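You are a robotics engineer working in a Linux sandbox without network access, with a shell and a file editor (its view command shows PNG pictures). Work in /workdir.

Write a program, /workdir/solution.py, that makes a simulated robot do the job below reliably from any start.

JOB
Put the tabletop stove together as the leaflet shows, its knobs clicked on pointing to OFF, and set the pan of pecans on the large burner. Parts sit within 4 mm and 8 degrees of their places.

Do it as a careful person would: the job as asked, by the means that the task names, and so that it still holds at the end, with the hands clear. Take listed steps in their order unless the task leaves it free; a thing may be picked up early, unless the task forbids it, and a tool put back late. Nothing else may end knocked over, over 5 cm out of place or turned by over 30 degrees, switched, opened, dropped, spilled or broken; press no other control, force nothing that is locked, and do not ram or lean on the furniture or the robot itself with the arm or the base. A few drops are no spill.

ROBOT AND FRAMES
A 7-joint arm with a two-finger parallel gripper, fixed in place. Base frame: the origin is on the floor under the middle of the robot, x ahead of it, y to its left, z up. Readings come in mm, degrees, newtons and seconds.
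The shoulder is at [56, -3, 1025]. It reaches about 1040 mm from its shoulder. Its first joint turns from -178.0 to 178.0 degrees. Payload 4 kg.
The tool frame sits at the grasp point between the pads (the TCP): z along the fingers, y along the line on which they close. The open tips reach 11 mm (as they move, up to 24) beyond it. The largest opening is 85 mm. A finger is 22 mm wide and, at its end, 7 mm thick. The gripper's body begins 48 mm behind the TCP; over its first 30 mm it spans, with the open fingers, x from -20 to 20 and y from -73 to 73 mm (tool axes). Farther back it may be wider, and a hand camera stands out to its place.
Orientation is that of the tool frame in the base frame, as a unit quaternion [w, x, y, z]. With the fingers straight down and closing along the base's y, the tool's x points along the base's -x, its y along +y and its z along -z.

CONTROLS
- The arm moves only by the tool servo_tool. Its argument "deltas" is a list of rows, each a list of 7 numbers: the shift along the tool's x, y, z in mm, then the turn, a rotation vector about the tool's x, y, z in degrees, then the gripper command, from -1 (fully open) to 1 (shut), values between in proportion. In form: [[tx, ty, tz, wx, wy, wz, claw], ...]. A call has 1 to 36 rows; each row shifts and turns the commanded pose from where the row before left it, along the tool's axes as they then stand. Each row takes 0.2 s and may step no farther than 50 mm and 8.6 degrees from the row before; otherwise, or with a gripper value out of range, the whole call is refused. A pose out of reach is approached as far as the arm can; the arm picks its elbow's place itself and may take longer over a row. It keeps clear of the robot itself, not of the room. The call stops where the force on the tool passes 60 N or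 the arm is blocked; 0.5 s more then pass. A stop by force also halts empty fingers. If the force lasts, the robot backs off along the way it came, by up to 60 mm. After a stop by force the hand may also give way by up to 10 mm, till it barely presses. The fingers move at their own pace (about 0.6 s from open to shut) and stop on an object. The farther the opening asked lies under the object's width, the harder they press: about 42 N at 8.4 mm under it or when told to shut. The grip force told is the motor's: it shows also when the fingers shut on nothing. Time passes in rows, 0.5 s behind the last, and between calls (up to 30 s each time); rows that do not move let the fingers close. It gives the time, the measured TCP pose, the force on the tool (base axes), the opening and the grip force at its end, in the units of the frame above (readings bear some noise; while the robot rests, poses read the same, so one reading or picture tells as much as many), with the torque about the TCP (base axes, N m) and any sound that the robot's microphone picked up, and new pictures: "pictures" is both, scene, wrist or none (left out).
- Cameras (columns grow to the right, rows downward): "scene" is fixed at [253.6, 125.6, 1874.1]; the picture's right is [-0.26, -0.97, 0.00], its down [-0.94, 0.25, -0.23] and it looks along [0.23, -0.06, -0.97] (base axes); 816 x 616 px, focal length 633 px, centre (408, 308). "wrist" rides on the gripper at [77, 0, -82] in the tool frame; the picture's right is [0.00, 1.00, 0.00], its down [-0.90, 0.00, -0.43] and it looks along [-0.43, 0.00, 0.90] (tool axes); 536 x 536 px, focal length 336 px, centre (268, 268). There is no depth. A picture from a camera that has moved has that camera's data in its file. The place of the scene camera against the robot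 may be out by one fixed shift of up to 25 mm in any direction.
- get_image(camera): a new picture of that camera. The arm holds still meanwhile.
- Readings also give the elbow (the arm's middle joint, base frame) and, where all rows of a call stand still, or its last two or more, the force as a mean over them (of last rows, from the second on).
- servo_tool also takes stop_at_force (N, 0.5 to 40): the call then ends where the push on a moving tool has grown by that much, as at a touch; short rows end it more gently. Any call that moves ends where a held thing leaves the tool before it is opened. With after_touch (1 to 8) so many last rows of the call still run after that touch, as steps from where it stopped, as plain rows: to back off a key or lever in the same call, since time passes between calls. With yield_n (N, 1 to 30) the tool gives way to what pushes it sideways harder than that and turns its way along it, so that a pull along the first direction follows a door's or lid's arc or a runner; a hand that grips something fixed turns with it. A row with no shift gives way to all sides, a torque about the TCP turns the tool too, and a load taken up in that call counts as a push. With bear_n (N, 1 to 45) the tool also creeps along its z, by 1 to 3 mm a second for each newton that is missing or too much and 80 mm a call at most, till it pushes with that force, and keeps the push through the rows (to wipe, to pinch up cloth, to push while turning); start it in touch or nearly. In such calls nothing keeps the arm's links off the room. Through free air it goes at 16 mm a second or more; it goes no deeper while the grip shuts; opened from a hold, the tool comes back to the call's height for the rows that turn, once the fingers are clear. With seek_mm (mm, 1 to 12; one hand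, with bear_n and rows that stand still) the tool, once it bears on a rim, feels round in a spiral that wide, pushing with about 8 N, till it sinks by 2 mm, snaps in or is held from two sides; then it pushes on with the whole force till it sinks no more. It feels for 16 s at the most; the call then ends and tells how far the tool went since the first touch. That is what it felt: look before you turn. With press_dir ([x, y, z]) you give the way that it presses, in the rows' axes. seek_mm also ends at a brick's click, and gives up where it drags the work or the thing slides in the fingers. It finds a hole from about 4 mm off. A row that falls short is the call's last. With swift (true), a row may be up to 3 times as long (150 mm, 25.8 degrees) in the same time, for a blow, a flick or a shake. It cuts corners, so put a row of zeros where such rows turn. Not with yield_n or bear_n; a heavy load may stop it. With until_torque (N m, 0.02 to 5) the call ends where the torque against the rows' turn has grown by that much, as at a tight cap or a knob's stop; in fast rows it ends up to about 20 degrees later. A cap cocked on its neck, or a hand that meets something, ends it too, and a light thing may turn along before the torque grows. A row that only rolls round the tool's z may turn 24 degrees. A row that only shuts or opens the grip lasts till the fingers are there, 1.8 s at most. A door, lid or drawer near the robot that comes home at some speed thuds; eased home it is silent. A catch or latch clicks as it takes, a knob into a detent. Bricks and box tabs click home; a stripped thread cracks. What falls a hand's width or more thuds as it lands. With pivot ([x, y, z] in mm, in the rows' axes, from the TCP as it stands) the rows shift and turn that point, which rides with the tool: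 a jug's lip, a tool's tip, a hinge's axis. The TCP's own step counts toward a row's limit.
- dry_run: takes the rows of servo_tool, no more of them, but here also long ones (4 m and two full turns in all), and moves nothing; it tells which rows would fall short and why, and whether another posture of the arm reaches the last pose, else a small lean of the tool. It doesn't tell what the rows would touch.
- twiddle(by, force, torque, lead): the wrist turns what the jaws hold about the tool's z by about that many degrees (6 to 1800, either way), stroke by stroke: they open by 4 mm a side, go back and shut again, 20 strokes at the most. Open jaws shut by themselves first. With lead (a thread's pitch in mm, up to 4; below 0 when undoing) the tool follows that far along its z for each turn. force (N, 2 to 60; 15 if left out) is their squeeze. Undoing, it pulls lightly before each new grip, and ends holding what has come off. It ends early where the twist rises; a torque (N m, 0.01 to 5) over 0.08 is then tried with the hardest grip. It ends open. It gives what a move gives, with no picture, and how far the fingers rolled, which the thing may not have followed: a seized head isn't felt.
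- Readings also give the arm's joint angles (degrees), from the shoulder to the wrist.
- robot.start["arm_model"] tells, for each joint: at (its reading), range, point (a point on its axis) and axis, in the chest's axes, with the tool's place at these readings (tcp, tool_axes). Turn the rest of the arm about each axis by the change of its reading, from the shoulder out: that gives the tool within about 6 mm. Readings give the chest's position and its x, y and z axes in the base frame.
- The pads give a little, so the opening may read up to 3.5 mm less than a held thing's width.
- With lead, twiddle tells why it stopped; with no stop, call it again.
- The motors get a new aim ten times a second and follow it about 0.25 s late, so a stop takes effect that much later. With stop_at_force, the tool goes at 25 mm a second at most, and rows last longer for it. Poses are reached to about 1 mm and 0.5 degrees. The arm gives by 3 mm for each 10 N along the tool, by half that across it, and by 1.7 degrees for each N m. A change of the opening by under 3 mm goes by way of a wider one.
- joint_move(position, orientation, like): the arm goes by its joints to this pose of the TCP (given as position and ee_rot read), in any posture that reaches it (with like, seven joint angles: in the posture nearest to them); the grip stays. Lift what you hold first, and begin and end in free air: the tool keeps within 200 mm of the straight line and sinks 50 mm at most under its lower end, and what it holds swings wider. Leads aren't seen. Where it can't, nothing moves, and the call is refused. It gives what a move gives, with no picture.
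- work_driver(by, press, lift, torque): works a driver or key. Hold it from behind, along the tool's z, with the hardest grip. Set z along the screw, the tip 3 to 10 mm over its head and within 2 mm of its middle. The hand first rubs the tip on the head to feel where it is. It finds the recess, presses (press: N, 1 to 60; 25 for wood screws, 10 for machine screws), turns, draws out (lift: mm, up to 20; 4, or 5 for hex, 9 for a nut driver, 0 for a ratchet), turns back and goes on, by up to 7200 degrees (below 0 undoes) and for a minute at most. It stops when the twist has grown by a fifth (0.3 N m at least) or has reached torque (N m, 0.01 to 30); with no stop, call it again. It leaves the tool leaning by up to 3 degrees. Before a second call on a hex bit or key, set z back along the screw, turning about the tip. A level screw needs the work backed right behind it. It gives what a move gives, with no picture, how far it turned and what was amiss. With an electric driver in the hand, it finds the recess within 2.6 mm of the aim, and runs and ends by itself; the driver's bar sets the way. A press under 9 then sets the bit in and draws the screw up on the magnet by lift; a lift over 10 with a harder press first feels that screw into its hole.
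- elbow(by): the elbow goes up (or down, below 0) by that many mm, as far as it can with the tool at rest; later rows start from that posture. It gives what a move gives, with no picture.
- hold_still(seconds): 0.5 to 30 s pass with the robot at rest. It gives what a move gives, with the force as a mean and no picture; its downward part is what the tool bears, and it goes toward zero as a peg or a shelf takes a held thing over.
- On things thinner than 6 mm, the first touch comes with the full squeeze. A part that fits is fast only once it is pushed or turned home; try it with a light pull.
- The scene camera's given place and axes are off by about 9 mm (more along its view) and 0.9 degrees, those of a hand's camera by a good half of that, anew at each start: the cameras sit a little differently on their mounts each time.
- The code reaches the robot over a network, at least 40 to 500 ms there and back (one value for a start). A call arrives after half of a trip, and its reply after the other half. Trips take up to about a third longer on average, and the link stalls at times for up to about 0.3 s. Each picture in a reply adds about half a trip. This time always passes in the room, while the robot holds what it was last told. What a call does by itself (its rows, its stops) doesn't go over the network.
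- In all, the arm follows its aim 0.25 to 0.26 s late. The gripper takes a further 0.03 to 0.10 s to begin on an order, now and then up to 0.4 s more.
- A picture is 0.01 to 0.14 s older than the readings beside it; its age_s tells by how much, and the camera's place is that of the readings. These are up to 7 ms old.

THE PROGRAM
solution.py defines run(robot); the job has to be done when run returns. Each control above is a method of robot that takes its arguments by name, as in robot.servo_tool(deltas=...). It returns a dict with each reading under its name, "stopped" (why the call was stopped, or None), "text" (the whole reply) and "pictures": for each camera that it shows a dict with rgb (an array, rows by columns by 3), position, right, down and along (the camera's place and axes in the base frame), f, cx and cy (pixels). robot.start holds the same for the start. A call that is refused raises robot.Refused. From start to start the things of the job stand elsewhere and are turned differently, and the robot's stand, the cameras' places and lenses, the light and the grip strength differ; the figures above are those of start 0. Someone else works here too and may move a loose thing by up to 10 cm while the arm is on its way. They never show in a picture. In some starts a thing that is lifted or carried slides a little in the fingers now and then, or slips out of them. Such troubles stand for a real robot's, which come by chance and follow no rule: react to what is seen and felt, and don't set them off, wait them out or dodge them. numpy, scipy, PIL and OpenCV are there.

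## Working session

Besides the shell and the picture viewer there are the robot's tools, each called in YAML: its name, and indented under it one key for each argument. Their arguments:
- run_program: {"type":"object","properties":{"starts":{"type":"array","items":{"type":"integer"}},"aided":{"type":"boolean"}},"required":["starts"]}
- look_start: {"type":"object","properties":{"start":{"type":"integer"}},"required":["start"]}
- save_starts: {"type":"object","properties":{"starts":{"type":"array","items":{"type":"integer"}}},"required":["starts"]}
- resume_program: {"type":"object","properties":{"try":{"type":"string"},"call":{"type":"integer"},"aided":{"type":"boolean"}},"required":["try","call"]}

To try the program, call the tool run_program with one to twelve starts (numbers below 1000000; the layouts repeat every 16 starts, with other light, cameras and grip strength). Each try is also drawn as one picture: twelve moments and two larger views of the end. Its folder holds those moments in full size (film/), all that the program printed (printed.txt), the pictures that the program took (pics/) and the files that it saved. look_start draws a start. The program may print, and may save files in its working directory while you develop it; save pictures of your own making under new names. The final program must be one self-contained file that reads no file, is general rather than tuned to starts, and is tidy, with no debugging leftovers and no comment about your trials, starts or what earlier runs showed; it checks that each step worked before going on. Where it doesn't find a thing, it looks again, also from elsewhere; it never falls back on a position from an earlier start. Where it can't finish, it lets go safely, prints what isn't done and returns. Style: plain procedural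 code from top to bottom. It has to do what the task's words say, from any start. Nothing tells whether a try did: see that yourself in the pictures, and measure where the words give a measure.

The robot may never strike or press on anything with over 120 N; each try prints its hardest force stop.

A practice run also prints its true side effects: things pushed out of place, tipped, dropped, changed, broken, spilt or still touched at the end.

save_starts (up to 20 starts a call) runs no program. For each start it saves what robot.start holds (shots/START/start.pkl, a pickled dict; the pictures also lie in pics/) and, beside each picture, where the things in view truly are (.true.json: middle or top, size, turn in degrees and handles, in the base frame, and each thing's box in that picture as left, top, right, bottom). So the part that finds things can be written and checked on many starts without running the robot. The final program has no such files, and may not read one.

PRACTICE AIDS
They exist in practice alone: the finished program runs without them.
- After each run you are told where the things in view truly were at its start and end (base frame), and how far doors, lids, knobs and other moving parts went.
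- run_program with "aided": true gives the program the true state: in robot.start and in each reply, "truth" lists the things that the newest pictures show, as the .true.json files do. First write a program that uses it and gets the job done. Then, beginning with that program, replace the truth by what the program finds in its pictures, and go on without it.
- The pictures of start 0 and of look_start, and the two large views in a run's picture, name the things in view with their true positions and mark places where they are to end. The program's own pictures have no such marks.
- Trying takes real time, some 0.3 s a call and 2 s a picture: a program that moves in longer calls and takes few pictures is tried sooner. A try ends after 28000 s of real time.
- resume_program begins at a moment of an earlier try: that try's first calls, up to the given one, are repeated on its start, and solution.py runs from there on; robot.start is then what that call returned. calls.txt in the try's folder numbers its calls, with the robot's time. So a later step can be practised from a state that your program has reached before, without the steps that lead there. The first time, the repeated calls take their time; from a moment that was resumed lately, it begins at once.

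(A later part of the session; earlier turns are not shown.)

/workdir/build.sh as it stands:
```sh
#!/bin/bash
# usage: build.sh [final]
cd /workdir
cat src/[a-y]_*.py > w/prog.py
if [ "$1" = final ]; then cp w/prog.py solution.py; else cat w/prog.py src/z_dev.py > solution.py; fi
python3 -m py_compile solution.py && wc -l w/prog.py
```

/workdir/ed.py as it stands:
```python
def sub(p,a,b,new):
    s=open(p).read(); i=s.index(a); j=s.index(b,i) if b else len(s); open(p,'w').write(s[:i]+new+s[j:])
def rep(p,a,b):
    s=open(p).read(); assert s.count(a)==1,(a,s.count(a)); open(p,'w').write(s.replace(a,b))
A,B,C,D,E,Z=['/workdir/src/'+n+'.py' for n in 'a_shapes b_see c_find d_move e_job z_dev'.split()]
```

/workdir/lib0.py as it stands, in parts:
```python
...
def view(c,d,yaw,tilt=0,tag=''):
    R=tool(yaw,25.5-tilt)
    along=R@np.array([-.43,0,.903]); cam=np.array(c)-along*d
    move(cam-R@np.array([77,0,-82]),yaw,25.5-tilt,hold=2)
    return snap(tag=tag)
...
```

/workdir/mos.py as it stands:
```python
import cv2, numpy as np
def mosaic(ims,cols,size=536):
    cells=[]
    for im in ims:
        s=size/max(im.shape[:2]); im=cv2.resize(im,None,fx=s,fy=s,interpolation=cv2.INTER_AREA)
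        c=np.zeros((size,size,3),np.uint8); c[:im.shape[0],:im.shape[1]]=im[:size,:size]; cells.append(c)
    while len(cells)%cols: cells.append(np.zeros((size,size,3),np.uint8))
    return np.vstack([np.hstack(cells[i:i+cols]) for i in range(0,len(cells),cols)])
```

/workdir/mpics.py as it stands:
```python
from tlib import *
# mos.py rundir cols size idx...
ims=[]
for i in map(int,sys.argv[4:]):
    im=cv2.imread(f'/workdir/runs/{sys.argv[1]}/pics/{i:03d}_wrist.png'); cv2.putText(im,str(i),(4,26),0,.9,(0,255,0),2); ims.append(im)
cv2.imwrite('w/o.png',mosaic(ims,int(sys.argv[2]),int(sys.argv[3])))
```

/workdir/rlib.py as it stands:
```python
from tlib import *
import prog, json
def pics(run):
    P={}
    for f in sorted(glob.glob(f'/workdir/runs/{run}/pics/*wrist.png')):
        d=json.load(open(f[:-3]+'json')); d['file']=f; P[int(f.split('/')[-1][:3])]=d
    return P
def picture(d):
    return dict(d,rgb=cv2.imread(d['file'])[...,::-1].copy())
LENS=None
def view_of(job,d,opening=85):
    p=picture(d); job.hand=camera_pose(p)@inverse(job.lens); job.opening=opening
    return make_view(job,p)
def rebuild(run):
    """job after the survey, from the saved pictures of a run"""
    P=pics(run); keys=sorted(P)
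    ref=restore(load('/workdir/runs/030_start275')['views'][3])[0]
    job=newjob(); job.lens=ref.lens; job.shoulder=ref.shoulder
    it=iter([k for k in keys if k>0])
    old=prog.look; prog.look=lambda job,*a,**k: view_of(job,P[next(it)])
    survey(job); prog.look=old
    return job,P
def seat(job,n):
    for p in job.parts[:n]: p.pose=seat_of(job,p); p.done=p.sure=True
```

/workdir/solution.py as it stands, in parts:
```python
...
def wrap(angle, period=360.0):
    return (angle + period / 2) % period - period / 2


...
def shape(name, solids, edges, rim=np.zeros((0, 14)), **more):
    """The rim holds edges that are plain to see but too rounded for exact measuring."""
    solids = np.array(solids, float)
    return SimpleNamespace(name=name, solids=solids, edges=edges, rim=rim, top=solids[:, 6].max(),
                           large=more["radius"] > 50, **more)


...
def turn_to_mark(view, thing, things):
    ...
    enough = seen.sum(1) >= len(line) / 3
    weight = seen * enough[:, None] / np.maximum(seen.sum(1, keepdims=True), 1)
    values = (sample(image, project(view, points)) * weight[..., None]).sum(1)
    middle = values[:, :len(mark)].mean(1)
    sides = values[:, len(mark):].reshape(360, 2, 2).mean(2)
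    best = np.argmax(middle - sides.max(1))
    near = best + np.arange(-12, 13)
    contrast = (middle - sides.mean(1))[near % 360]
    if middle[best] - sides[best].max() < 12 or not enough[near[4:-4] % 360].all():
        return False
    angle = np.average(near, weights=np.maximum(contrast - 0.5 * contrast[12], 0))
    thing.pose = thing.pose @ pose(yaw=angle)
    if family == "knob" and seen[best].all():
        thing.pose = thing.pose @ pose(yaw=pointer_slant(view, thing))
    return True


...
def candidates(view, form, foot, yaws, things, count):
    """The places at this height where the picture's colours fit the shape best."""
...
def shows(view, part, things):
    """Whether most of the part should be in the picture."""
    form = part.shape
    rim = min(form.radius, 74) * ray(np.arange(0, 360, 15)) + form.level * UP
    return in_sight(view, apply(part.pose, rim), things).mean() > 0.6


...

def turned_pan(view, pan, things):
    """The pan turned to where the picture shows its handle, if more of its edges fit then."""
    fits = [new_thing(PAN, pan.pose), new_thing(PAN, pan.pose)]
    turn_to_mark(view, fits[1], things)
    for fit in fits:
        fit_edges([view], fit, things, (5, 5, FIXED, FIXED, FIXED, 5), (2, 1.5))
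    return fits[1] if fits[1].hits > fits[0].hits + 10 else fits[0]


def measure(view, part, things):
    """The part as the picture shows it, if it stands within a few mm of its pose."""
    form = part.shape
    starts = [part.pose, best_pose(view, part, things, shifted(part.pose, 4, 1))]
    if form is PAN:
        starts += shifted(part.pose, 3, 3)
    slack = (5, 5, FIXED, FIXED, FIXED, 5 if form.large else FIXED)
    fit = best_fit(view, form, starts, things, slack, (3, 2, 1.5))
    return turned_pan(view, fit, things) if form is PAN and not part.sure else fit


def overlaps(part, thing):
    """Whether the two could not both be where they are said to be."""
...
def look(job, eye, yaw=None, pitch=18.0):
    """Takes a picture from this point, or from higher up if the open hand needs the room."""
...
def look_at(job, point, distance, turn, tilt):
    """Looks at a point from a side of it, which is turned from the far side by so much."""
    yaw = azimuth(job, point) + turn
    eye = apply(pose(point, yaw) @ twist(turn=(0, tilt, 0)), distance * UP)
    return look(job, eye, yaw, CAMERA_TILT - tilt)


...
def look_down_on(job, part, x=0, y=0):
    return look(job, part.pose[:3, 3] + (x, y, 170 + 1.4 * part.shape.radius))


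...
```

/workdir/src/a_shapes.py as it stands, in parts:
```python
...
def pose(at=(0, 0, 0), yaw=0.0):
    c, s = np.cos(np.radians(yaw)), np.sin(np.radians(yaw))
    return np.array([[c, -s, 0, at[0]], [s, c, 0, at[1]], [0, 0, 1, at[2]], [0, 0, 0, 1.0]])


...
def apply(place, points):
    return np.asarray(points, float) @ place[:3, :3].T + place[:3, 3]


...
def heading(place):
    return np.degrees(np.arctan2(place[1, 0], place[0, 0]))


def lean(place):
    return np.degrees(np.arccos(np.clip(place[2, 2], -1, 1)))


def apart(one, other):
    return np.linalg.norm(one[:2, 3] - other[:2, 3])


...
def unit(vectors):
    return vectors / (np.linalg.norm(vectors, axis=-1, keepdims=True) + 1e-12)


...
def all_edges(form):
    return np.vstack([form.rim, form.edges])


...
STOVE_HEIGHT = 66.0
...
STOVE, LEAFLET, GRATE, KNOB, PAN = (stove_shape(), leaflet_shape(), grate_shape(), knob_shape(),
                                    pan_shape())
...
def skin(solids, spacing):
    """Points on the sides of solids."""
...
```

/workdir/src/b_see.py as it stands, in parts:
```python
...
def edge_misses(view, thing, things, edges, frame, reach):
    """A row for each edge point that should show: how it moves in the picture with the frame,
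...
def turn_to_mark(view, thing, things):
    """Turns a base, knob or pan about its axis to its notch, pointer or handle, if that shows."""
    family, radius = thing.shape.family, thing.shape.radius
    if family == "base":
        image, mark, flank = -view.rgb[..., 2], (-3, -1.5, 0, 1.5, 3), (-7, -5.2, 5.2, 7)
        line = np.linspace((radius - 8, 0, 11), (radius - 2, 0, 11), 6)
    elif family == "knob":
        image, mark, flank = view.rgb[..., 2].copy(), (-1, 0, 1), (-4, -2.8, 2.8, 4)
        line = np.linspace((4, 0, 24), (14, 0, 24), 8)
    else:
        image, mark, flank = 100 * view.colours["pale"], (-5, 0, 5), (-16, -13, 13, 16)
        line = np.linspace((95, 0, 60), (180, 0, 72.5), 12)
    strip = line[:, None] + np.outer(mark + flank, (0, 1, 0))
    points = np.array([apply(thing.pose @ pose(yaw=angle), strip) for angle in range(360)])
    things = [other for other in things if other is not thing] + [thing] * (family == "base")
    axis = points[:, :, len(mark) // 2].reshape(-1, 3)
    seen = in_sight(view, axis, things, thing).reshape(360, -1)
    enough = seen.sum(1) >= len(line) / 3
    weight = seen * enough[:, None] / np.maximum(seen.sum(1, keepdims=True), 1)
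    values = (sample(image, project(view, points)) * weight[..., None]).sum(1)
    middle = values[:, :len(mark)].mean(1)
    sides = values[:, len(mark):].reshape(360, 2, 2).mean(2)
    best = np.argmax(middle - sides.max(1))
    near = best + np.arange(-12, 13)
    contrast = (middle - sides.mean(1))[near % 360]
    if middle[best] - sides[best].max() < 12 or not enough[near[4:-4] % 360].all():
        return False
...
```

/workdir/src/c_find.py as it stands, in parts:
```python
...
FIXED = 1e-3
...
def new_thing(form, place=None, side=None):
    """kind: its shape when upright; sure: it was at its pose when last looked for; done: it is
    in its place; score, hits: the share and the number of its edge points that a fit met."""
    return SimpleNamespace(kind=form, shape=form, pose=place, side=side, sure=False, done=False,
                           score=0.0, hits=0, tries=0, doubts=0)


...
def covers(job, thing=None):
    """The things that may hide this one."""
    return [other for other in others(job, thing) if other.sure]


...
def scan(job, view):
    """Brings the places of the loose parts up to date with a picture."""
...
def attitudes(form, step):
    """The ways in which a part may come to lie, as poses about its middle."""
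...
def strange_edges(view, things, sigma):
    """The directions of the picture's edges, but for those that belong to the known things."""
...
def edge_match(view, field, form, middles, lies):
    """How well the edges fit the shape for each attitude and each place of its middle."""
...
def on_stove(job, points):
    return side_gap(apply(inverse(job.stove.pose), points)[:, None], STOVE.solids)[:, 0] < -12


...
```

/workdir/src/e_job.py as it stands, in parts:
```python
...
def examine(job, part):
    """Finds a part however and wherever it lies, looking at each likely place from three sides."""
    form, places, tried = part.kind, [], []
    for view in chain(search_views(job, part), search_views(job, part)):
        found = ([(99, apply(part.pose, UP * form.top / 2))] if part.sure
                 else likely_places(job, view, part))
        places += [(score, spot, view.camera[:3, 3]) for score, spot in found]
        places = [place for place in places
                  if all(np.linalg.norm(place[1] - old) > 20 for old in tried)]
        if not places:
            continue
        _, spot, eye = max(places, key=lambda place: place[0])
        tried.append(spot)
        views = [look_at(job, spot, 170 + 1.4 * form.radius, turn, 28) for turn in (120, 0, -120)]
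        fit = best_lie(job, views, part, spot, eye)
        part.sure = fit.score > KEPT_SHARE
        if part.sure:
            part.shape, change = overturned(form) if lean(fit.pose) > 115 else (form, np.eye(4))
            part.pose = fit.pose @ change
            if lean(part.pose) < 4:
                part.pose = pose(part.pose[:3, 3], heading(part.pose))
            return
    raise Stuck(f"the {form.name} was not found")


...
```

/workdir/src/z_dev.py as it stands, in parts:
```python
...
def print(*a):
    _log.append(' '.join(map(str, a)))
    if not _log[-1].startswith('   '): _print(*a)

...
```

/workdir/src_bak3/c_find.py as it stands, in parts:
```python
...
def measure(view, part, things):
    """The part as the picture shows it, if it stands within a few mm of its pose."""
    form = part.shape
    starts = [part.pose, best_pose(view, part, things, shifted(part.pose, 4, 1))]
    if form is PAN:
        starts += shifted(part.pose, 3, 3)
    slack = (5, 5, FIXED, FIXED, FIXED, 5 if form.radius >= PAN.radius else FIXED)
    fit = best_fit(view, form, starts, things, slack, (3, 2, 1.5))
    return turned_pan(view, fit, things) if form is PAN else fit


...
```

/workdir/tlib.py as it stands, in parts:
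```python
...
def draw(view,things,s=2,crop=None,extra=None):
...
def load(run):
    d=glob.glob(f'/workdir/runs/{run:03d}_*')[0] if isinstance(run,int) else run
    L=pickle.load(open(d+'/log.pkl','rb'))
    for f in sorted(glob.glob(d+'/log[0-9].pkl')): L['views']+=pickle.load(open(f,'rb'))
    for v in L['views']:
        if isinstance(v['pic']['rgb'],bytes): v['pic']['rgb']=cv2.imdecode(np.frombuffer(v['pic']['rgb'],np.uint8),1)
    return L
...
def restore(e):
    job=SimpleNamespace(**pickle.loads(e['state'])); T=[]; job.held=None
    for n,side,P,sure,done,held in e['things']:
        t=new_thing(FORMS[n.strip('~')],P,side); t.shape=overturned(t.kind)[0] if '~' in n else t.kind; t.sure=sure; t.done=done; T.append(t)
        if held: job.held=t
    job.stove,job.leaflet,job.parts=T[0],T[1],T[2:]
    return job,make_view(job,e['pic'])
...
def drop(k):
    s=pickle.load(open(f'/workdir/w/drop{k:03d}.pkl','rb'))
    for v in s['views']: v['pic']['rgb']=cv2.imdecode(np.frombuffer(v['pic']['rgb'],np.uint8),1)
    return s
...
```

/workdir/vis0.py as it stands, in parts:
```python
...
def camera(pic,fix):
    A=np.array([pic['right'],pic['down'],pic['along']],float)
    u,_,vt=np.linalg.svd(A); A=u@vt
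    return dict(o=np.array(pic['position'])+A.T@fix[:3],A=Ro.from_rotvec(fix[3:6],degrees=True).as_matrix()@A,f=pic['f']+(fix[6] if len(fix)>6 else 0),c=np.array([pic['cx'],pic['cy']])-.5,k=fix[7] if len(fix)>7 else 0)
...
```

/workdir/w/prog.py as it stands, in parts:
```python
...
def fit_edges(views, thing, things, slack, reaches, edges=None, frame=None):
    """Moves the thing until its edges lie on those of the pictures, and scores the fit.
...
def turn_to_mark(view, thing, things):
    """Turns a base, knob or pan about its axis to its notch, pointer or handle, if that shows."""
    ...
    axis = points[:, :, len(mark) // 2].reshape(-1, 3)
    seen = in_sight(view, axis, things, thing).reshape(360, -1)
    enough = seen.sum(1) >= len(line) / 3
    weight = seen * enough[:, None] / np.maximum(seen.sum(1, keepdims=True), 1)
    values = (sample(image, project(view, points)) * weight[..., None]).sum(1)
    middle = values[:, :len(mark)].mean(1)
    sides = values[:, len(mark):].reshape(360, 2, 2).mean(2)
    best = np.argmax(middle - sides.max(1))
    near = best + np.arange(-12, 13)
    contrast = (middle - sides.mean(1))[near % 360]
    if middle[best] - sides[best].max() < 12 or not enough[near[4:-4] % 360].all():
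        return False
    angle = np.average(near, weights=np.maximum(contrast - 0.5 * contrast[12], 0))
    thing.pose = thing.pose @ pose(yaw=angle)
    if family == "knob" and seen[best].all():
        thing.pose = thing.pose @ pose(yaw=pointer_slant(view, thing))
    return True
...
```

```bash
cd /workdir; cat > t_ex4.py <<'EOF'
from tlib import *
s=drop(24); idx,t,mode=s['drop']; c=np.array(t['centre'],float)
job,v=restore(s['views'][0]); eye=v.camera[:3,3]
R=[restore(e) for e in s['views'][2:5]]; job=R[0][0]; part=job.parts[idx]; views=[r[1] for r in R]
form, things, lies = part.kind, covers(job, part), attitudes(part.kind, 20)
for spot in (np.array([473.27,-247.02,749.32]),np.array([476,-244,749.]),np.array([470,-250,749.])):
    offsets=range(-9,10,3)
    middles = np.array([spot + (x, y, 0) + rise * unit(eye - spot) for x in offsets for y in offsets for rise in range(-32, 53, 4)])
    fields = [(view, strange_edges(view, things, 2)) for view in views]
    scores = sum(edge_match(*field, form, middles, lies) for field in fields)
    out=[]
    for i in np.argsort(-scores.max(1))[:24]:
        fit = new_thing(form, pose(middles[scores[i].argmax()]) @ lies[i]); slack=(4,4,4,10,10,FIXED)
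        fit_edges(views, fit, things, slack, (10, 6, 4), all_edges(form))
        fit_edges(views, fit, things, slack, (4, 3, 2, 1.5), all_edges(form))
        points = apply(fit.pose, skin(form.solids, 6)); ground = job.table + STOVE_HEIGHT * on_stove(job, points)
        out.append(f'{scores[i].max():.1f}:{lean(lies[i]):.0f}>{lean(fit.pose):.0f}/{fit.hits:.0f}/{fit.score:.2f}'+('' if (points[:,2]>ground-4).all() else 'x'))
    print(*out)
EOF
python t_ex4.py
```

```text
5.3:60>54/85/0.38x 4.8:80>76/144/0.41 4.2:120>122/94/0.36x 4.1:60>68/132/0.43 4.0:120>117/94/0.33x 4.0:40>59/86/0.30 3.9:100>105/114/0.35 3.8:40>63/99/0.33 3.6:80>72/95/0.32 3.5:20>13/52/0.33x 3.4:140>120/85/0.33x 3.4:20>12/61/0.37x 3.4:40>17/57/0.33x 3.3:140>121/86/0.34x 3.3:60>61/82/0.28x 3.3:100>106/83/0.30x 3.3:120>119/73/0.28x 3.3:80>72/69/0.24x 3.2:0>29/47/0.26x 3.2:160>178/49/0.25x 3.2:60>70/89/0.27 3.1:20>37/60/0.31x 3.1:80>77/90/0.35x 3.1:160>131/67/0.30x
5.3:60>55/78/0.34x 4.8:80>72/260/0.76 4.3:120>122/92/0.35x 4.2:120>117/98/0.34 4.1:60>69/150/0.48 4.0:40>63/108/0.37 3.8:40>52/80/0.33x 3.7:100>104/121/0.37 3.7:20>17/53/0.35x 3.5:20>10/56/0.31x 3.5:60>67/68/0.23x 3.5:80>71/105/0.36x 3.4:100>101/58/0.28x 3.4:40>20/64/0.37x 3.4:140>135/56/0.29x 3.3:140>132/62/0.29x 3.3:160>178/52/0.27x 3.3:100>102/105/0.29 3.3:60>59/84/0.31x 3.3:80>72/76/0.26x 3.2:0>33/51/0.26x 3.2:140>155/52/0.26x 3.2:20>37/71/0.36x 3.2:160>132/70/0.32x
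5.0:60>59/103/0.39x 4.9:80>72/258/0.76 4.3:120>117/92/0.33x 4.2:60>67/138/0.45 4.0:100>105/120/0.36 4.0:120>122/102/0.39x 3.8:40>59/99/0.35 3.7:40>48/64/0.29x 3.4:20>13/49/0.29x 3.4:40>17/57/0.33x 3.4:20>9/57/0.30x 3.3:100>99/117/0.35 3.3:60>61/76/0.28x 3.3:0>33/51/0.26x 3.3:80>84/116/0.34 3.2:160>178/54/0.28x 3.2:20>37/67/0.34x 3.2:140>127/58/0.25x 3.1:120>116/62/0.23x 3.1:140>164/52/0.30x 3.1:80>74/97/0.29 3.1:140>121/91/0.35x 3.0:20>19/59/0.25x 3.0:160>128/74/0.33x
```

```bash
cd /workdir; cat > e1.py <<'EOF'
from ed import *
sub(E,'''        places += [(score, spot, view.camera''','''        views = [look_at(job, spot''','''        places += [(score / (1 + sum(np.linalg.norm(spot - old) < 20 for old in tried)),
                    spot, view.camera[:3, 3]) for score, spot in found]
        if not places:
            continue
        _, spot, eye = max(places, key=lambda place: place[0])
        places = [place for place in places if np.linalg.norm(place[1] - spot) > 20]
        tried.append(spot)
''')
EOF
python e1.py; ./build.sh >/dev/null; cp w/final_v1.py solution.py; sed -n '/^def examine/,/^def look_down_on/p' src/e_job.py; cat runs/031_start9016/printed.txt; ls runs/031_start9016/pics/*wrist.png | sed 's/.*\///; s/_wrist.png//' | tail -22 | tr '\n' ' '
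```

```text
def examine(job, part):
    """Finds a part however and wherever it lies, looking at each likely place from three sides."""
    form, places, tried = part.kind, [], []
    for view in chain(search_views(job, part), search_views(job, part)):
        found = ([(99, apply(part.pose, UP * form.top / 2))] if part.sure
                 else likely_places(job, view, part))
        places += [(score / (1 + sum(np.linalg.norm(spot - old) < 20 for old in tried)),
                    spot, view.camera[:3, 3]) for score, spot in found]
        if not places:
            continue
        _, spot, eye = max(places, key=lambda place: place[0])
        places = [place for place in places if np.linalg.norm(place[1] - spot) > 20]
        tried.append(spot)
        views = [look_at(job, spot, 170 + 1.4 * form.radius, turn, 28) for turn in (120, 0, -120)]
        fit = best_lie(job, views, part, spot, eye)
        part.sure = fit.score > KEPT_SHARE
        if part.sure:
            part.shape, change = overturned(form) if lean(fit.pose) > 115 else (form, np.eye(4))
            part.pose = fit.pose @ change
            if lean(part.pose) < 4:
                part.pose = pose(part.pose[:3, 3], heading(part.pose))
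            return
    raise Stuck(f"the {form.name} was not found")


def look_down_on(job, part, x=0, y=0):
The stove is together and the pan stands on the large burner.
195 200 206 208 211 214 218 223 229 231 234 238 242 248 254 256 258 260 263 270 273 275 
```

```bash
cd /workdir; python mpics.py 031_start9016 4 400 018 021 024 254 256 258 260 263 270 273 275
```

```text
(no output)
```

View /workdir/w/o.png

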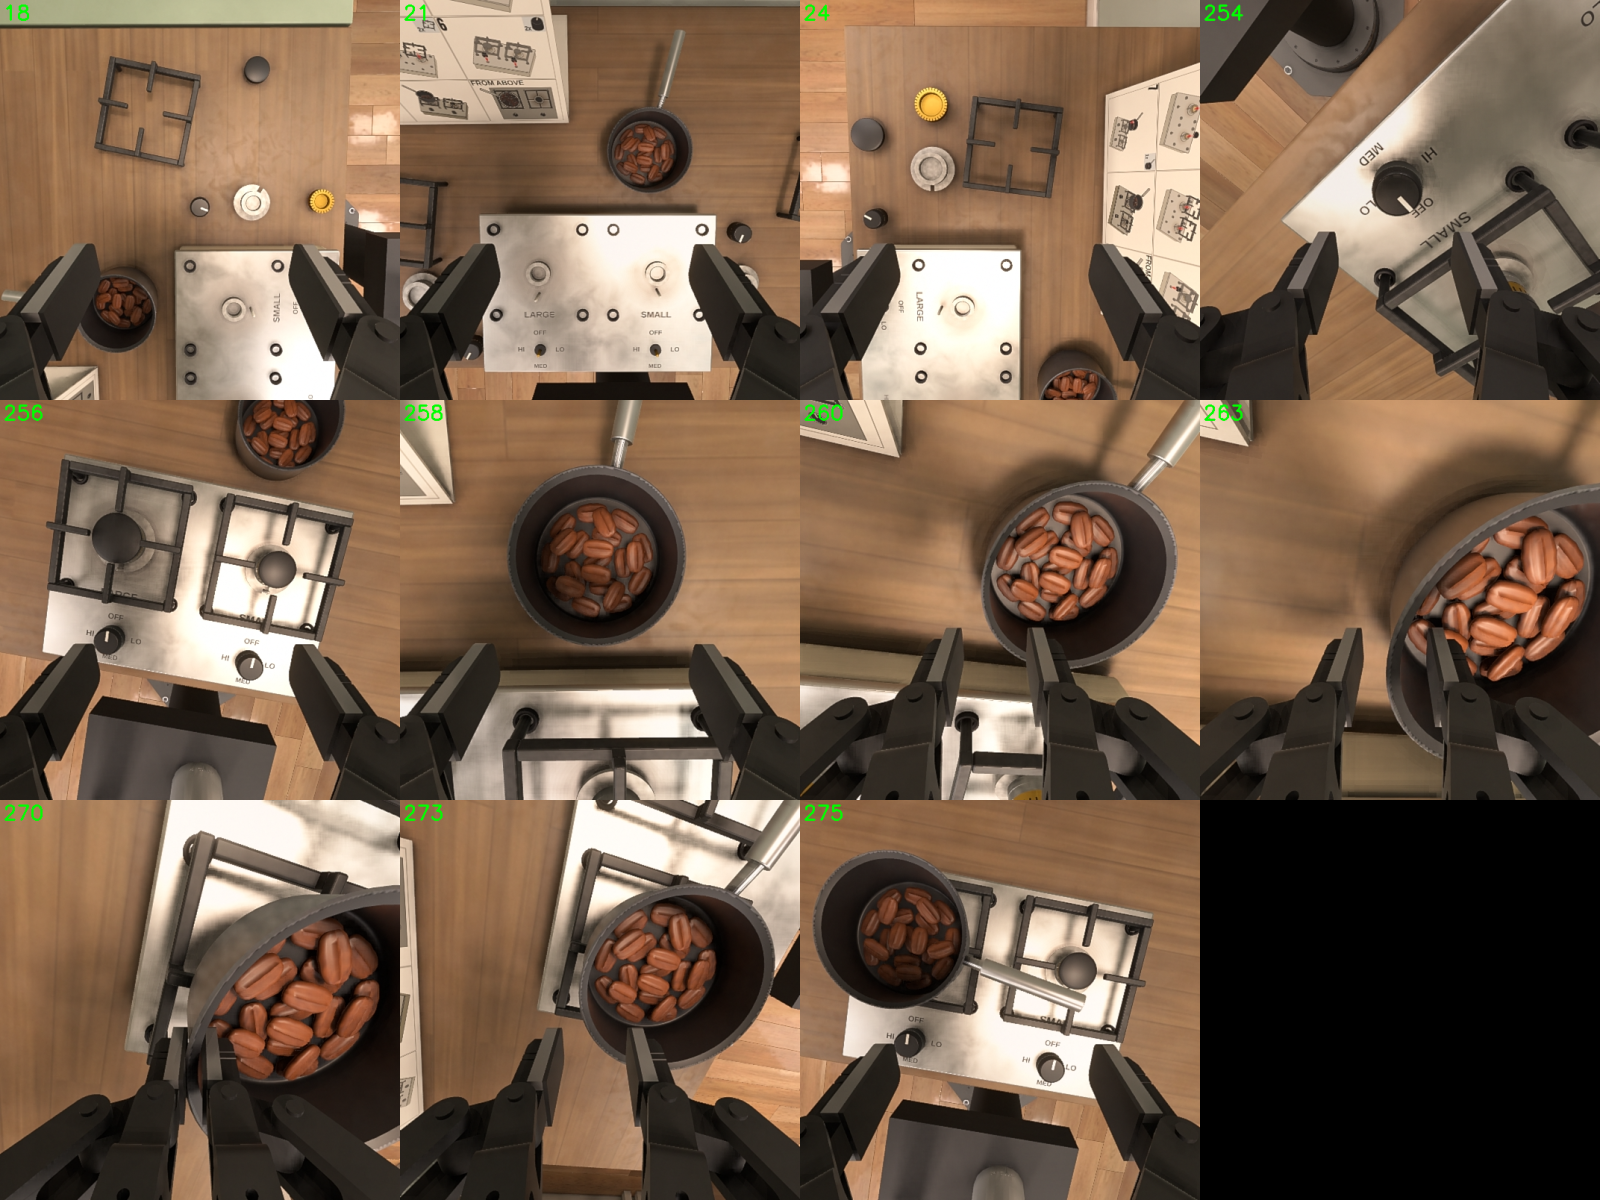

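```bash
cd /workdir; cat > t_h1.py <<'EOF'
from rlib import *
job,P=rebuild('031_start9016'); pan=job.parts[10]; print('survey',pan.pose[:3,3],heading(pan.pose)); seat(job,10)
v=view_of(job,P[258]); scan(job,v); print('scan',pan.pose[:3,3],heading(pan.pose),pan.sure)
t=new_thing(PAN,pan.pose); print(turn_to_mark(v,t,covers(job,pan)),heading(t.pose))
field=strange_edges(v,covers(job,pan),2)
turns=[pan.pose@pose(yaw=a) for a in range(0,360,2)]
m=edge_match(v,field,PAN,np.zeros((1,3)),turns)[:,0]; print([(2*int(i),round(float(m[i]),2)) for i in np.argsort(-m)[:8]],np.median(m))
cv2.imwrite('w/o.png',np.hstack([draw(v,[t],1),cv2.cvtColor((v.colours['pale']*255).astype(np.uint8),cv2.COLOR_GRAY2BGR)]))
EOF
python t_h1.py
```

```text
survey [674.55 -12.37 740.57] -13.087674152405922
scan [674.79 -12.49 740.57] -13.12002377880899 True
True 146.98552035503974
[(356, 4.38), (4, 4.35), (354, 4.34), (6, 4.32), (358, 4.31), (240, 4.26), (238, 4.24), (140, 4.24)] 4.090044
```

View /workdir/w/o.png

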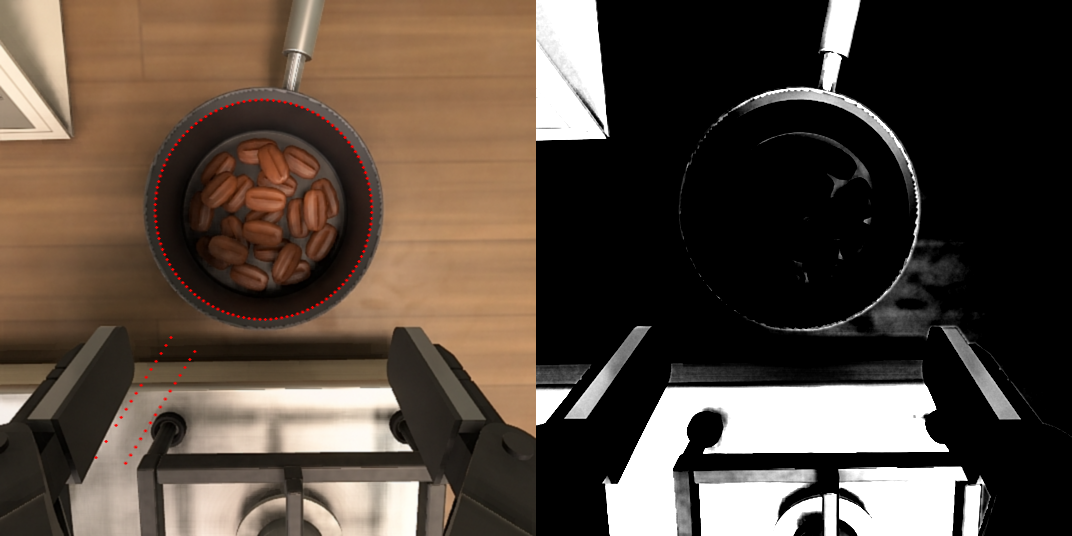

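```bash
cd /workdir; cat src/z_dev.py | sed -n 1,82p; cat t_nc2.py | head -30; ls runs | tail -50 | tr '\n' ' '
```

```text
# ================================================================ development hooks (not in the final file)
import pickle as _pk, time as _tm, sys as _sy
np.set_printoptions(precision=1, suppress=True, linewidth=200)
_D = SimpleNamespace(job=None, views=[], n=0, t=0, truth=None, calls=[])

_log = []
_print = print
def print(*a):
    _log.append(' '.join(map(str, a)))
    if not _log[-1].startswith('   '): _print(*a)

def _wrap(name, show=None):
    f = globals()[name]
    def g(*a, **k):
        r = f(*a, **k)
        if show:
            m = show(r, *a, **k)
            if m: print(f'   [{_D.n} t={_D.t:.0f} v{len(_D.views)-1}] {name}', m)
        return r
    globals()[name] = g

def _p(P): return None if P is None else f'{P[:3,3]} h{heading(P):.1f} l{lean(P):.1f}'

class _Rec:
    def __init__(s, robot): s._r = robot; s.start = robot.start; s.Refused = robot.Refused
    def __getattr__(s, name):
        def call(**k):
            r = getattr(s._r, name)(**k); _D.n += 1; _D.t = r.get('t', _D.t)
            _D.calls.append((name, k, {q: v for q, v in r.items() if q != 'pictures'}))
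            if r.get('stopped') and 'as much as was asked' not in r['stopped'] or r.get('heard'):
                print(f'   [{_D.n} t={_D.t:.0f}] !', r.get('stopped'), r.get('heard'), r.get('position'), r.get('opening'), r.get('contact_force'))
            if name == 'get_image':
                j = _D.job
                _D.views.append(dict(pic=r['pictures']['wrist'], truth=r.get('truth'), n=_D.n, caller=[_sy._getframe(i).f_code.co_name for i in range(2, 7)],
                    state=_pk.dumps({q: v for q, v in vars(j).items() if q not in ('robot', 'stove', 'leaflet', 'parts', 'held')}),
                    things=[(t.shape.name + '~' * (t.shape is not t.kind), t.side, t.pose, t.sure, t.done, t is j.held) for t in [j.stove, j.leaflet] + j.parts]))
            return r
        return call

def _nj(r, *a): _D.job = r
_wrap('new_job', _nj)
_wrap('calibrate', lambda r, j: f'{_p(j.stove.pose)} mount {j.mount[:3,3]} {j.calibrated}')
_wrap('survey', lambda r, j: '\n' + '\n'.join(f'      {t.shape.name} {_p(t.pose)} {t.score:.2f}' for t in [j.leaflet] + j.parts))
_wrap('search', lambda r, j, p: f'{p.shape.name} {_p(p.pose)}')
_wrap('plan_grasp', lambda r, j, p, g: r and f'{p.shape.name} {_p(p.pose)} pick {hand_angles(j, p.pose @ r[0])} room {hand_room(j, p, p.pose, r[0])[0]:.0f} strain {strain(j, p.pose @ r[0]):.0f} | place {hand_angles(j, r[1] @ r[0])} room {hand_room(j, p, r[1], r[0])[0]:.0f} strain {strain(j, r[1] @ r[0]):.0f}')
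_wrap('best_lie', lambda r, j, v, p, s, e: f'{p.shape.name} spot {s} -> {_p(r.pose)} sc {r.score:.2f} hits {r.hits:.0f}')
_wrap('likely_places', lambda r, *a: str([(round(float(s), 1), p.round().tolist()) for s, p in r]))
_wrap('plan_righting', lambda r, j, p: f'{p.shape.name} pick {hand_angles(j, p.pose @ r)} wrist {wrist_angles(j, p.pose @ r)} room {hand_room(j, p, p.pose, r)[0]:.0f} strain {strain(j, p.pose @ r):.0f}')
_wrap('face_table', lambda r, j: 'done')
_rel = release
def release(job, *a):
    if a: print(f'   [{_D.n} t={_D.t:.0f}] release at', _p(job.held.pose), 'left', round(lean_left(job.held, job.held.pose)), 'low', round(lowest(job.held.shape, job.held.pose) - job.table, 1), hand_angles(job, job.hand), job.joints)
    return _rel(job, *a)
def _pk_(r, j, p, g): _D.grip = g
_wrap('pick', _pk_)
def _bf(r, *a, **k): _D.fit = r
_wrap('best_fit', _bf)
_wrap('centre_pan', lambda r, j, g: f'sc {_D.fit.score:.2f} {steps_of([g, _D.fit.pose])[0]}')
_wrap('measure_held', lambda r, j, v: f'{r} sc {_D.fit.score:.2f} slide {steps_of([inverse(_D.grip), inverse(j.grip)])[0]} op {j.opening}')
_wrap('lower', lambda r, j, g: f'{j.held.pose[2,3]-g[2,3]:.1f} {r} off {steps_of([g, j.held.pose])[0]} {j.heard}')
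_wrap('stands_at', lambda r, v, p, t: f'{r} sc {_D.fit.score:.2f} {p.shape.name}')
_wrap('stove_near', lambda r, *a: f'sc {r.score:.2f} {_p(r.pose)}')
_wrap('spot_stove', lambda r, *a: f'sc {r.score:.2f} {_p(r.pose)}')
_wrap('review', lambda r, j: f'{_p(j.stove.pose)} {[int(p.done) for p in j.parts]}')
_wrap('sits_at', lambda r, j, v, p, g: f'{r} sc {_D.fit.score:.2f} {steps_of([g, p.pose])[0]} {p.shape.name}')
_wrap('set_aside', lambda r, j, *a: 'done')
_run = run

def run(robot):
    t0 = _tm.process_time()
    try:
        _run(_Rec(robot))
    finally:
        print('calls', _D.n, 'views', len(_D.views), 'sim time', _D.t, 'cpu', round(_tm.process_time() - t0))
        open('dev.txt', 'w').write('\n'.join(_log) + '\n')
        for v in _D.views:
            v['pic'] = dict(v['pic'], rgb=cv2.imencode('.png', np.asarray(v['pic']['rgb']), [cv2.IMWRITE_PNG_COMPRESSION, 3])[1].tobytes())
        _pk.dump(dict(views=_D.views[:70], calls=_D.calls), open('log.pkl', 'wb'))
        for i in range(70, len(_D.views), 70):
            _pk.dump(_D.views[i:i + 70], open(f'log{i // 70}.pkl', 'wb'))
from tlib import *
run,a,b=sys.argv[1],int(sys.argv[2]),int(sys.argv[3])
C=load('runs/'+run)['calls']
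for i in range(a-1,b):
    name,k,r=C[i]
    if name=='get_image': continue
    print(i+1,name,len(k.get('deltas',[])),k.get('stop_at_force',''),r['position'],r.get('joint angles'),'elbow',r.get('elbow'),r['stopped'],'|',r['text'].split('\n')[0][:200])
024_start234 025_start226 025_start229 025_start237 026_start237 027_start226 028_start240 028_start241 028_start242 028_start243 028_start244 028_start245 028_start246 028_start247 029_start248 029_start249 029_start250 029_start251 029_start252 029_start253 029_start254 029_start255 029_start256 029_start258 029_start260 029_start266 030_start273 030_start274 030_start275 030_start277 030_start278 030_start279 030_start280 030_start281 030_start283 030_start284 030_start285 030_start286 031_start10009 031_start1008 031_start11018 031_start12011 031_start2001 031_start3010 031_start4003 031_start5012 031_start6005 031_start7014 031_start8007 031_start9016 
```

```bash
cd /workdir; cat > t_h2.py <<'EOF'
from tlib import *
import inspect, prog
src=inspect.getsource(prog.turn_to_mark).replace("    near = best +","    STAT.append((middle - sides.max(1), enough))\n    near = best +")
STAT=[]; ns=dict(vars(prog),STAT=STAT); exec(src,ns); ttm=ns['turn_to_mark']
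runs=sorted(glob.glob('runs/02[89]_*')+glob.glob('runs/030_*'))[int(sys.argv[1])::2]
for r in runs:
    L=load(r)['views']; out=[]
    idx=[i for i,e in enumerate(L) if 'locate' in e['caller'] and all(t[4] for t in e['things'][2:12]) and not e['things'][12][4]]
    final=L[idx[-1]+1]['things'][12][2]
    for i in [6]+idx:
        job,v=restore(L[i]); pan=job.parts[10]
        if i==6: job,_=restore(L[8]); pan=job.parts[10]; P=pan.pose
        else: P=final if apart(final,pan.pose)<20 else None
        if P is None: continue
        t=new_thing(PAN,P); ok=ttm(v,t,covers(job,pan)); c,en=STAT[-1]
        out.append(f"{'S' if i==6 else 'L'} {int(ok)} true {c[np.arange(-4,5)].max():.0f} false {c[25:-25].max():.0f} |")
    print(r[5:],f'{heading(final):.0f}',*out,flush=True)
EOF
(OMP_NUM_THREADS=1 python t_h2.py 0 > w/a.txt 2>&1 & OMP_NUM_THREADS=1 python t_h2.py 1 > w/b.txt 2>&1; wait); cat w/a.txt w/b.txt
```

```text
028_start240 94 S 1 true 100 false 10 | L 1 true 100 false 13 |
028_start242 -97 S 1 true 100 false 4 | L 1 true 100 false 6 |
028_start244 -99 S 1 true 100 false 7 | L 1 true 96 false 29 | L 1 true 97 false 23 |
028_start246 -1 S 1 true 100 false 1 | L 1 true 100 false 33 |
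029_start248 -13 S 1 true 100 false 8 | L 0 true 100 false 26 | L 0 true 100 false 24 | L 0 true 0 false 13 | L 1 true 100 false 19 |
029_start250 52 S 1 true 100 false 5 | L 1 true 100 false 8 |
029_start252 88 S 1 true 100 false 4 | L 1 true 92 false 44 |
029_start254 -89 S 1 true 100 false 6 | L 1 true 100 false 12 |
029_start256 94 S 1 true 100 false 7 | L 1 true 100 false 18 |
029_start260 -99 S 1 true 100 false 7 | L 1 true 100 false 41 | L 1 true 100 false 38 |
030_start273 -90 S 1 true 100 false 12 | L 1 true 99 false 12 |
030_start275 28 S 1 true 100 false 6 | L 1 true 100 false 1 |
030_start278 -1 S 1 true 99 false 1 | L 1 true 100 false 28 |
030_start280 -13 S 1 true 100 false 7 | L 1 true 100 false 33 |
030_start283 -69 S 1 true 100 false 9 | L 1 true 100 false 14 |
030_start285 -18 S 1 true 100 false 6 | L 0 true 0 false 9 | L 0 true 0 false 8 | L 0 true 0 false 20 | L 1 true 100 false 15 |
028_start241 -90 S 1 true 100 false 18 | L 1 true 99 false 15 |
028_start243 28 S 1 true 100 false 5 | L 1 true 100 false 3 |
028_start245 17 S 1 true 100 false 3 | L 1 true 100 false 3 |
028_start247 -47 S 1 true 100 false 5 | L 1 true 100 false 10 |
029_start249 -98 S 1 true 100 false 8 | L 1 true 100 false 12 |
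029_start251 -69 S 1 true 100 false 9 | L 1 true 100 false 20 |
029_start253 -18 S 1 true 100 false 3 | L 1 true 100 false 11 |
029_start255 5 S 1 true 100 false 10 | L 1 true 100 false 7 |
029_start258 -97 S 1 true 100 false 6 | L 1 true 100 false 7 |
029_start266 53 S 1 true 100 false 4 | L 1 true 100 false 27 |
030_start274 -97 S 1 true 100 false 5 | L 1 true 100 false 9 |
030_start277 17 S 1 true 100 false 3 | L 1 true 100 false 23 |
030_start279 -47 S 1 true 100 false 5 | L 1 true 100 false 11 |
030_start281 -98 S 1 true 0 false 100 | L 1 true 100 false 11 |
030_start284 88 S 1 true 100 false 6 | L 1 true 93 false 51 |
030_start286 -89 L 1 true 100 false 20 |
```

```bash
cd /workdir; cat > e1.py <<'EOF'
from ed import *
rep(B,'''    if middle[best] - sides[best].max() < 12 or not enough[near[4:-4] % 360].all():
''','''    least = 70 if family == "pan" else 12
    if middle[best] - sides[best].max() < least or not enough[near[4:-4] % 360].all():
''')
rep(C,"if form is PAN and not part.sure else fit","if form is PAN else fit")
rep(E,'''    return look(job, part.pose[:3, 3] + (x, y, 170 + 1.4 * part.shape.radius))
''','''    """Looks at a part from above; at the pan from high enough to see its handle."""
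    height = 330 if part.shape is PAN else 170 + 1.4 * part.shape.radius
    return look(job, part.pose[:3, 3] + (x, y, height))
''')
EOF
python e1.py; ./build.sh >/dev/null; cp w/final_v1.py solution.py; python t_h1.py; cat > t_h3.py <<'EOF'
from tlib import *
# heading of the pan after each logged scan view, old state vs. new measure
runs=sorted(glob.glob('runs/02[89]_*')+glob.glob('runs/030_*'))[int(sys.argv[1])::2]
for r in runs:
    L=load(r)['views']; out=[]; n=0
    for i,e in enumerate(L):
        t=e['things'][12]
        if t[2] is None or not t[3] or t[5]: continue
        job,v=restore(e) if (i<12 or i>len(L)-12 or i%6==0) else (None,None)
        if job is None: continue
        pan=job.parts[10]
        if not shows(v,pan,covers(job,pan)): continue
        f=measure(v,pan,covers(job,pan)); n+=1; d=wrap(heading(f.pose)-heading(pan.pose))
        if abs(d)>6: out.append(f"v{i}/{len(L)} {e['caller'][1]} {heading(pan.pose):.0f}->{heading(f.pose):.0f} sc {f.score:.2f};")
    print(r[5:],n,*out,flush=True)
EOF
(OMP_NUM_THREADS=1 python t_h3.py 0 > w/a.txt 2>&1 & OMP_NUM_THREADS=1 python t_h3.py 1 > w/b.txt 2>&1; wait); cat w/a.txt w/b.txt
```

```text
survey [674.55 -12.37 740.57] -13.087674152405922
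scan [674.79 -12.49 740.57] -13.126702064071797 True
False -13.126702064071797
[(356, 4.38), (4, 4.35), (354, 4.34), (6, 4.32), (358, 4.31), (240, 4.26), (238, 4.24), (140, 4.24)] 4.0897694
028_start240 4
028_start242 4
028_start244 6
028_start246 4
029_start248 7
029_start250 4
029_start252 4
029_start254 4
029_start256 4
029_start260 6
030_start273 4
030_start275 4
030_start278 4
030_start280 4
030_start283 4
030_start285 7
028_start241 4
028_start243 4
028_start245 4
028_start247 4
029_start249 4
029_start251 4
029_start253 4
029_start255 4
029_start258 4
029_start266 4
030_start274 4
030_start277 4
030_start279 4
030_start281 4 v69/75 look_down_on 1->-98 sc 0.75;
030_start284 4
030_start286 4 v93/99 look_down_on 0->-89 sc 0.90;
```

```bash
cd /workdir; cat > t_h4.py <<'EOF'
from tlib import *
ims=[]
for r in ('030_start281','030_start286'):
    L=load('runs/'+r)['views']
    for i in range(5,9):
        job,v=restore(L[i]); pan=job.parts[10]; b=None if pan.pose is None else (pan.pose[:3,3].round(),round(heading(pan.pose)))
        if L[i]['caller'][1]!='survey': continue
        scan(job,v)
        print(r,i,L[i]['caller'][:2],b,'->',None if pan.pose is None else (pan.pose[:3,3].round(),round(heading(pan.pose))))
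        if pan.pose is not None:
            fits=[new_thing(PAN,pan.pose),new_thing(PAN,pan.pose)]; ok=turn_to_mark(v,fits[1],covers(job,pan))
            for f in fits: fit_edges([v],f,covers(job,pan),(5,5,FIXED,FIXED,FIXED,5),(2,1.5))
            print('   ',ok,[(round(heading(f.pose)),f.hits) for f in fits])
        ims.append(draw(v,[pan],1))
cv2.imwrite('w/o.png',mosaic(ims,3,450))
EOF
python t_h4.py
```

```text
030_start281 5 ['look', 'survey'] None -> None
030_start281 6 ['look', 'survey'] None -> (array([709., -92., 740.]), 1)
    True [(1, np.float64(99.0)), (-98, np.float64(105.0))]
030_start281 7 ['look', 'survey'] (array([709., -92., 740.]), 1) -> (array([709., -92., 740.]), 1)
    False [(1, np.float64(16.0)), (1, np.float64(16.0))]
030_start286 5 ['look', 'survey'] None -> None
030_start286 6 ['look', 'survey'] None -> None
030_start286 7 ['look', 'survey'] None -> None
```

View /workdir/w/o.png

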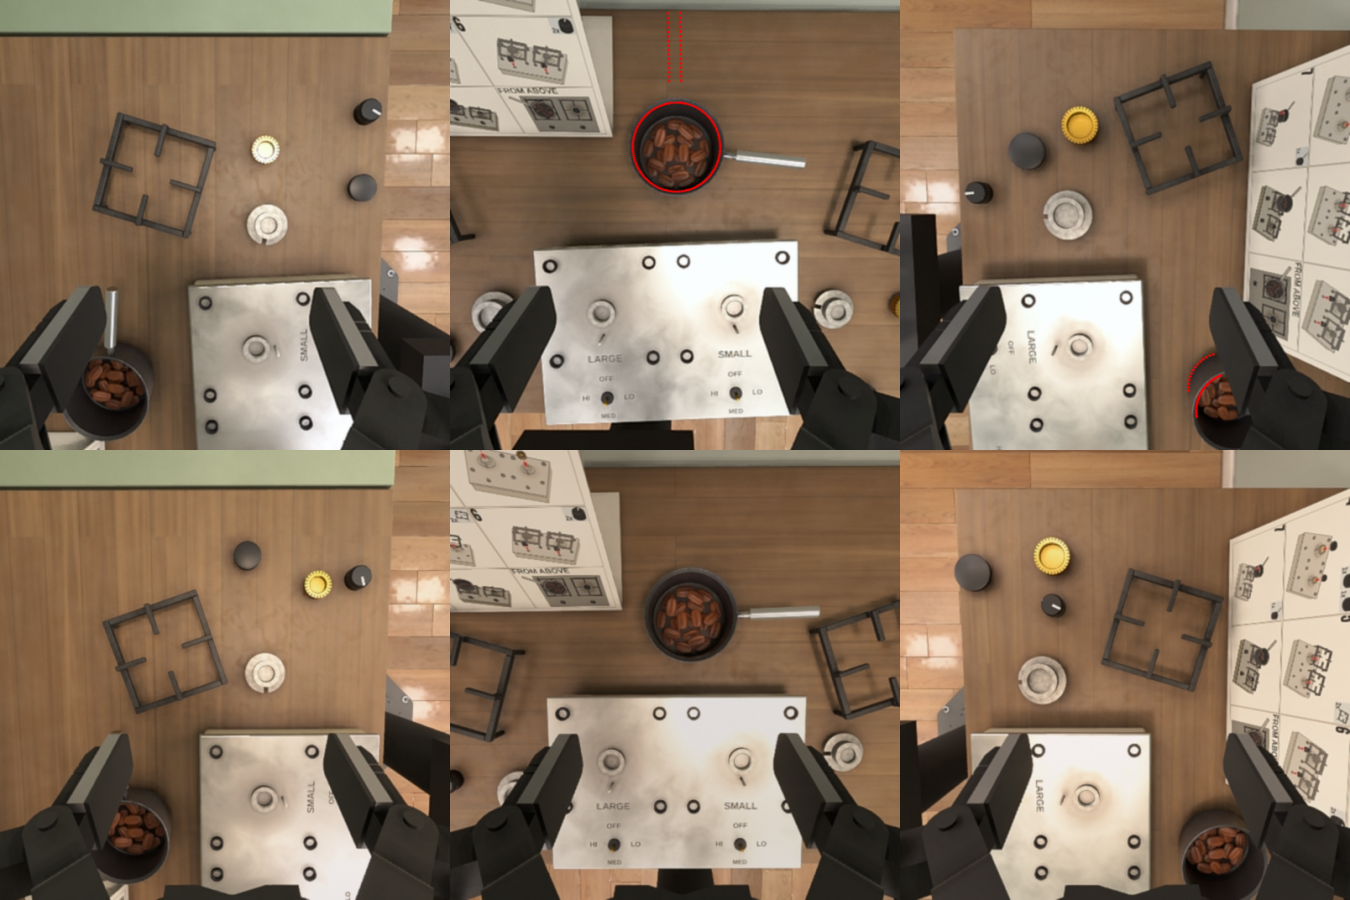

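```bash
cd /workdir; cat > e1.py <<'EOF'
from ed import *
sub(C,'def turned_pan(','def measure(','')
rep(C,'''    return turned_pan(view, fit, things) if form is PAN else fit
''','''    if form is PAN and turn_to_mark(view, fit, things):
        fit_edges([view], fit, things, slack, (3, 2, 1.5))
    return fit
''')
rep(B,'''    """Turns a base, knob or pan about its axis to its notch, pointer or handle, if that shows."""
''','''    """Turns a base, knob or pan about its axis to its notch, pointer or handle, if that shows.
    The handle counts only where no other thing lies behind it."""
''')
rep(B,'''    axis = points[:, :, len(mark) // 2].reshape(-1, 3)
''','''    axis = points[:, :, len(mark) // 2].reshape(-1, 3)
    if family == "pan":
        axis += 2 * (axis - view.camera[:3, 3])
''')
EOF
python e1.py; sed -i 's/        axis += 2 \* (axis - view.camera\[:3, 3\])/        axis = axis + 2 * (axis - view.camera[:3, 3])/' src/b_see.py; ./build.sh >/dev/null; cp w/final_v1.py solution.py; cat > t_h5.py <<'EOF'
from tlib import *
runs=sorted(glob.glob('runs/02[89]_*')+glob.glob('runs/030_*'))[int(sys.argv[1])::2]
for r in runs:
    L=load(r)['views']; job,v=restore(L[6]); pan=job.parts[10]
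    idx=[i for i,e in enumerate(L) if 'locate' in e['caller'] and all(t[4] for t in e['things'][2:12]) and not e['things'][12][4]]
    final=L[idx[-1]+1]['things'][12][2]
    G=candidates(v,PAN,job.table,[0],[job.stove],8); out=[]
    for g in G:
        if any(overlaps(g,t) for t in covers(job,pan)): continue
        f=measure(v,g,covers(job,pan))
        if f.score>.3:
            H=PAN.edges[-16*24:]; rows=edge_misses(v,f,covers(job,pan),H,np.eye(4),3); off=rows[:,6]/rows[:,8] if len(rows) else np.zeros(32)
            n=len(off)//2
            out.append(f'g{g.score:.2f} d{apart(g.pose,f.pose):.1f} sc {f.score:.2f} h{heading(f.pose):.0f}/{heading(final):.0f} off {np.median(off[:n]):.1f} {np.median(off[n:]):.1f} |')
    print(r[5:],*out,flush=True)
EOF
(OMP_NUM_THREADS=1 python t_h5.py 0 > w/a.txt 2>&1 & OMP_NUM_THREADS=1 python t_h5.py 1 > w/b.txt 2>&1; wait); cat w/a.txt w/b.txt
```

```text
028_start240 g0.68 d5.6 sc 0.80 h93/94 off -0.1 -3.9 |
028_start242 g0.78 d3.8 sc 0.73 h-97/-97 off -0.0 -4.3 |
028_start244 g0.60 d0.6 sc 0.86 h-95/-99 off -0.1 -4.0 |
028_start246 g0.72 d4.1 sc 0.77 h-1/-1 off -0.2 -0.2 |
029_start248 g0.72 d5.6 sc 0.81 h-13/-13 off -0.2 -0.1 |
029_start250 g0.66 d4.8 sc 0.72 h52/52 off 0.0 -4.1 |
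029_start252 g0.63 d2.8 sc 0.73 h88/88 off -4.1 -0.1 |
029_start254 g0.80 d2.3 sc 0.64 h-89/-89 off -0.0 -3.6 |
029_start256 g0.66 d3.4 sc 0.71 h94/94 off -0.0 -4.0 |
029_start260 g0.62 d0.7 sc 0.83 h-95/-99 off -0.2 -4.1 |
030_start273 g0.82 d4.4 sc 0.70 h-90/-90 off -0.4 -3.3 |
030_start275 g0.65 d3.6 sc 0.71 h28/28 off 0.0 -4.2 |
030_start278 g0.69 d5.5 sc 0.73 h-1/-1 off -4.2 -0.1 |
030_start280 g0.69 d4.7 sc 0.74 h-13/-13 off -4.2 -0.0 |
030_start283 g0.77 d3.3 sc 0.77 h-69/-69 off 0.1 0.0 |
030_start285 g0.68 d3.7 sc 0.88 h-18/-18 off -0.1 -0.1 |
028_start241 g0.87 d4.1 sc 0.75 h-90/-90 off -0.4 -3.9 |
028_start243 g0.64 d4.5 sc 0.76 h28/28 off 0.1 -4.2 |
028_start245 g0.78 d3.0 sc 0.82 h17/17 off -0.1 -4.3 |
028_start247 g0.82 d3.9 sc 0.72 h-47/-47 off 0.1 -4.3 |
029_start249 g0.80 d1.3 sc 0.71 h-98/-98 off -0.1 -4.0 |
029_start251 g0.74 d5.4 sc 0.75 h-69/-69 off 0.0 -4.2 |
029_start253 g0.76 d2.8 sc 0.79 h-18/-18 off -0.0 -0.0 |
029_start255 g0.59 d3.1 sc 0.79 h5/5 off -0.0 -0.1 |
029_start258 g0.81 d3.0 sc 0.75 h-97/-97 off -0.1 -4.0 |
029_start266 g0.66 d1.0 sc 0.83 h53/53 off 0.0 0.0 |
030_start274 g0.82 d3.2 sc 0.77 h-97/-97 off -0.1 -4.3 |
030_start277 g0.78 d3.1 sc 0.79 h17/17 off -0.1 -4.2 |
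030_start279 g0.80 d4.2 sc 0.78 h-47/-47 off 0.2 -2.1 |
030_start281 g0.84 d1.3 sc 0.69 h-98/-98 off 0.0 -3.8 |
030_start284 g0.62 d1.3 sc 0.77 h88/88 off -4.3 -0.1 |
030_start286 g0.76 d3.7 sc 0.61 h-89/-89 off 0.0 -3.4 |
```

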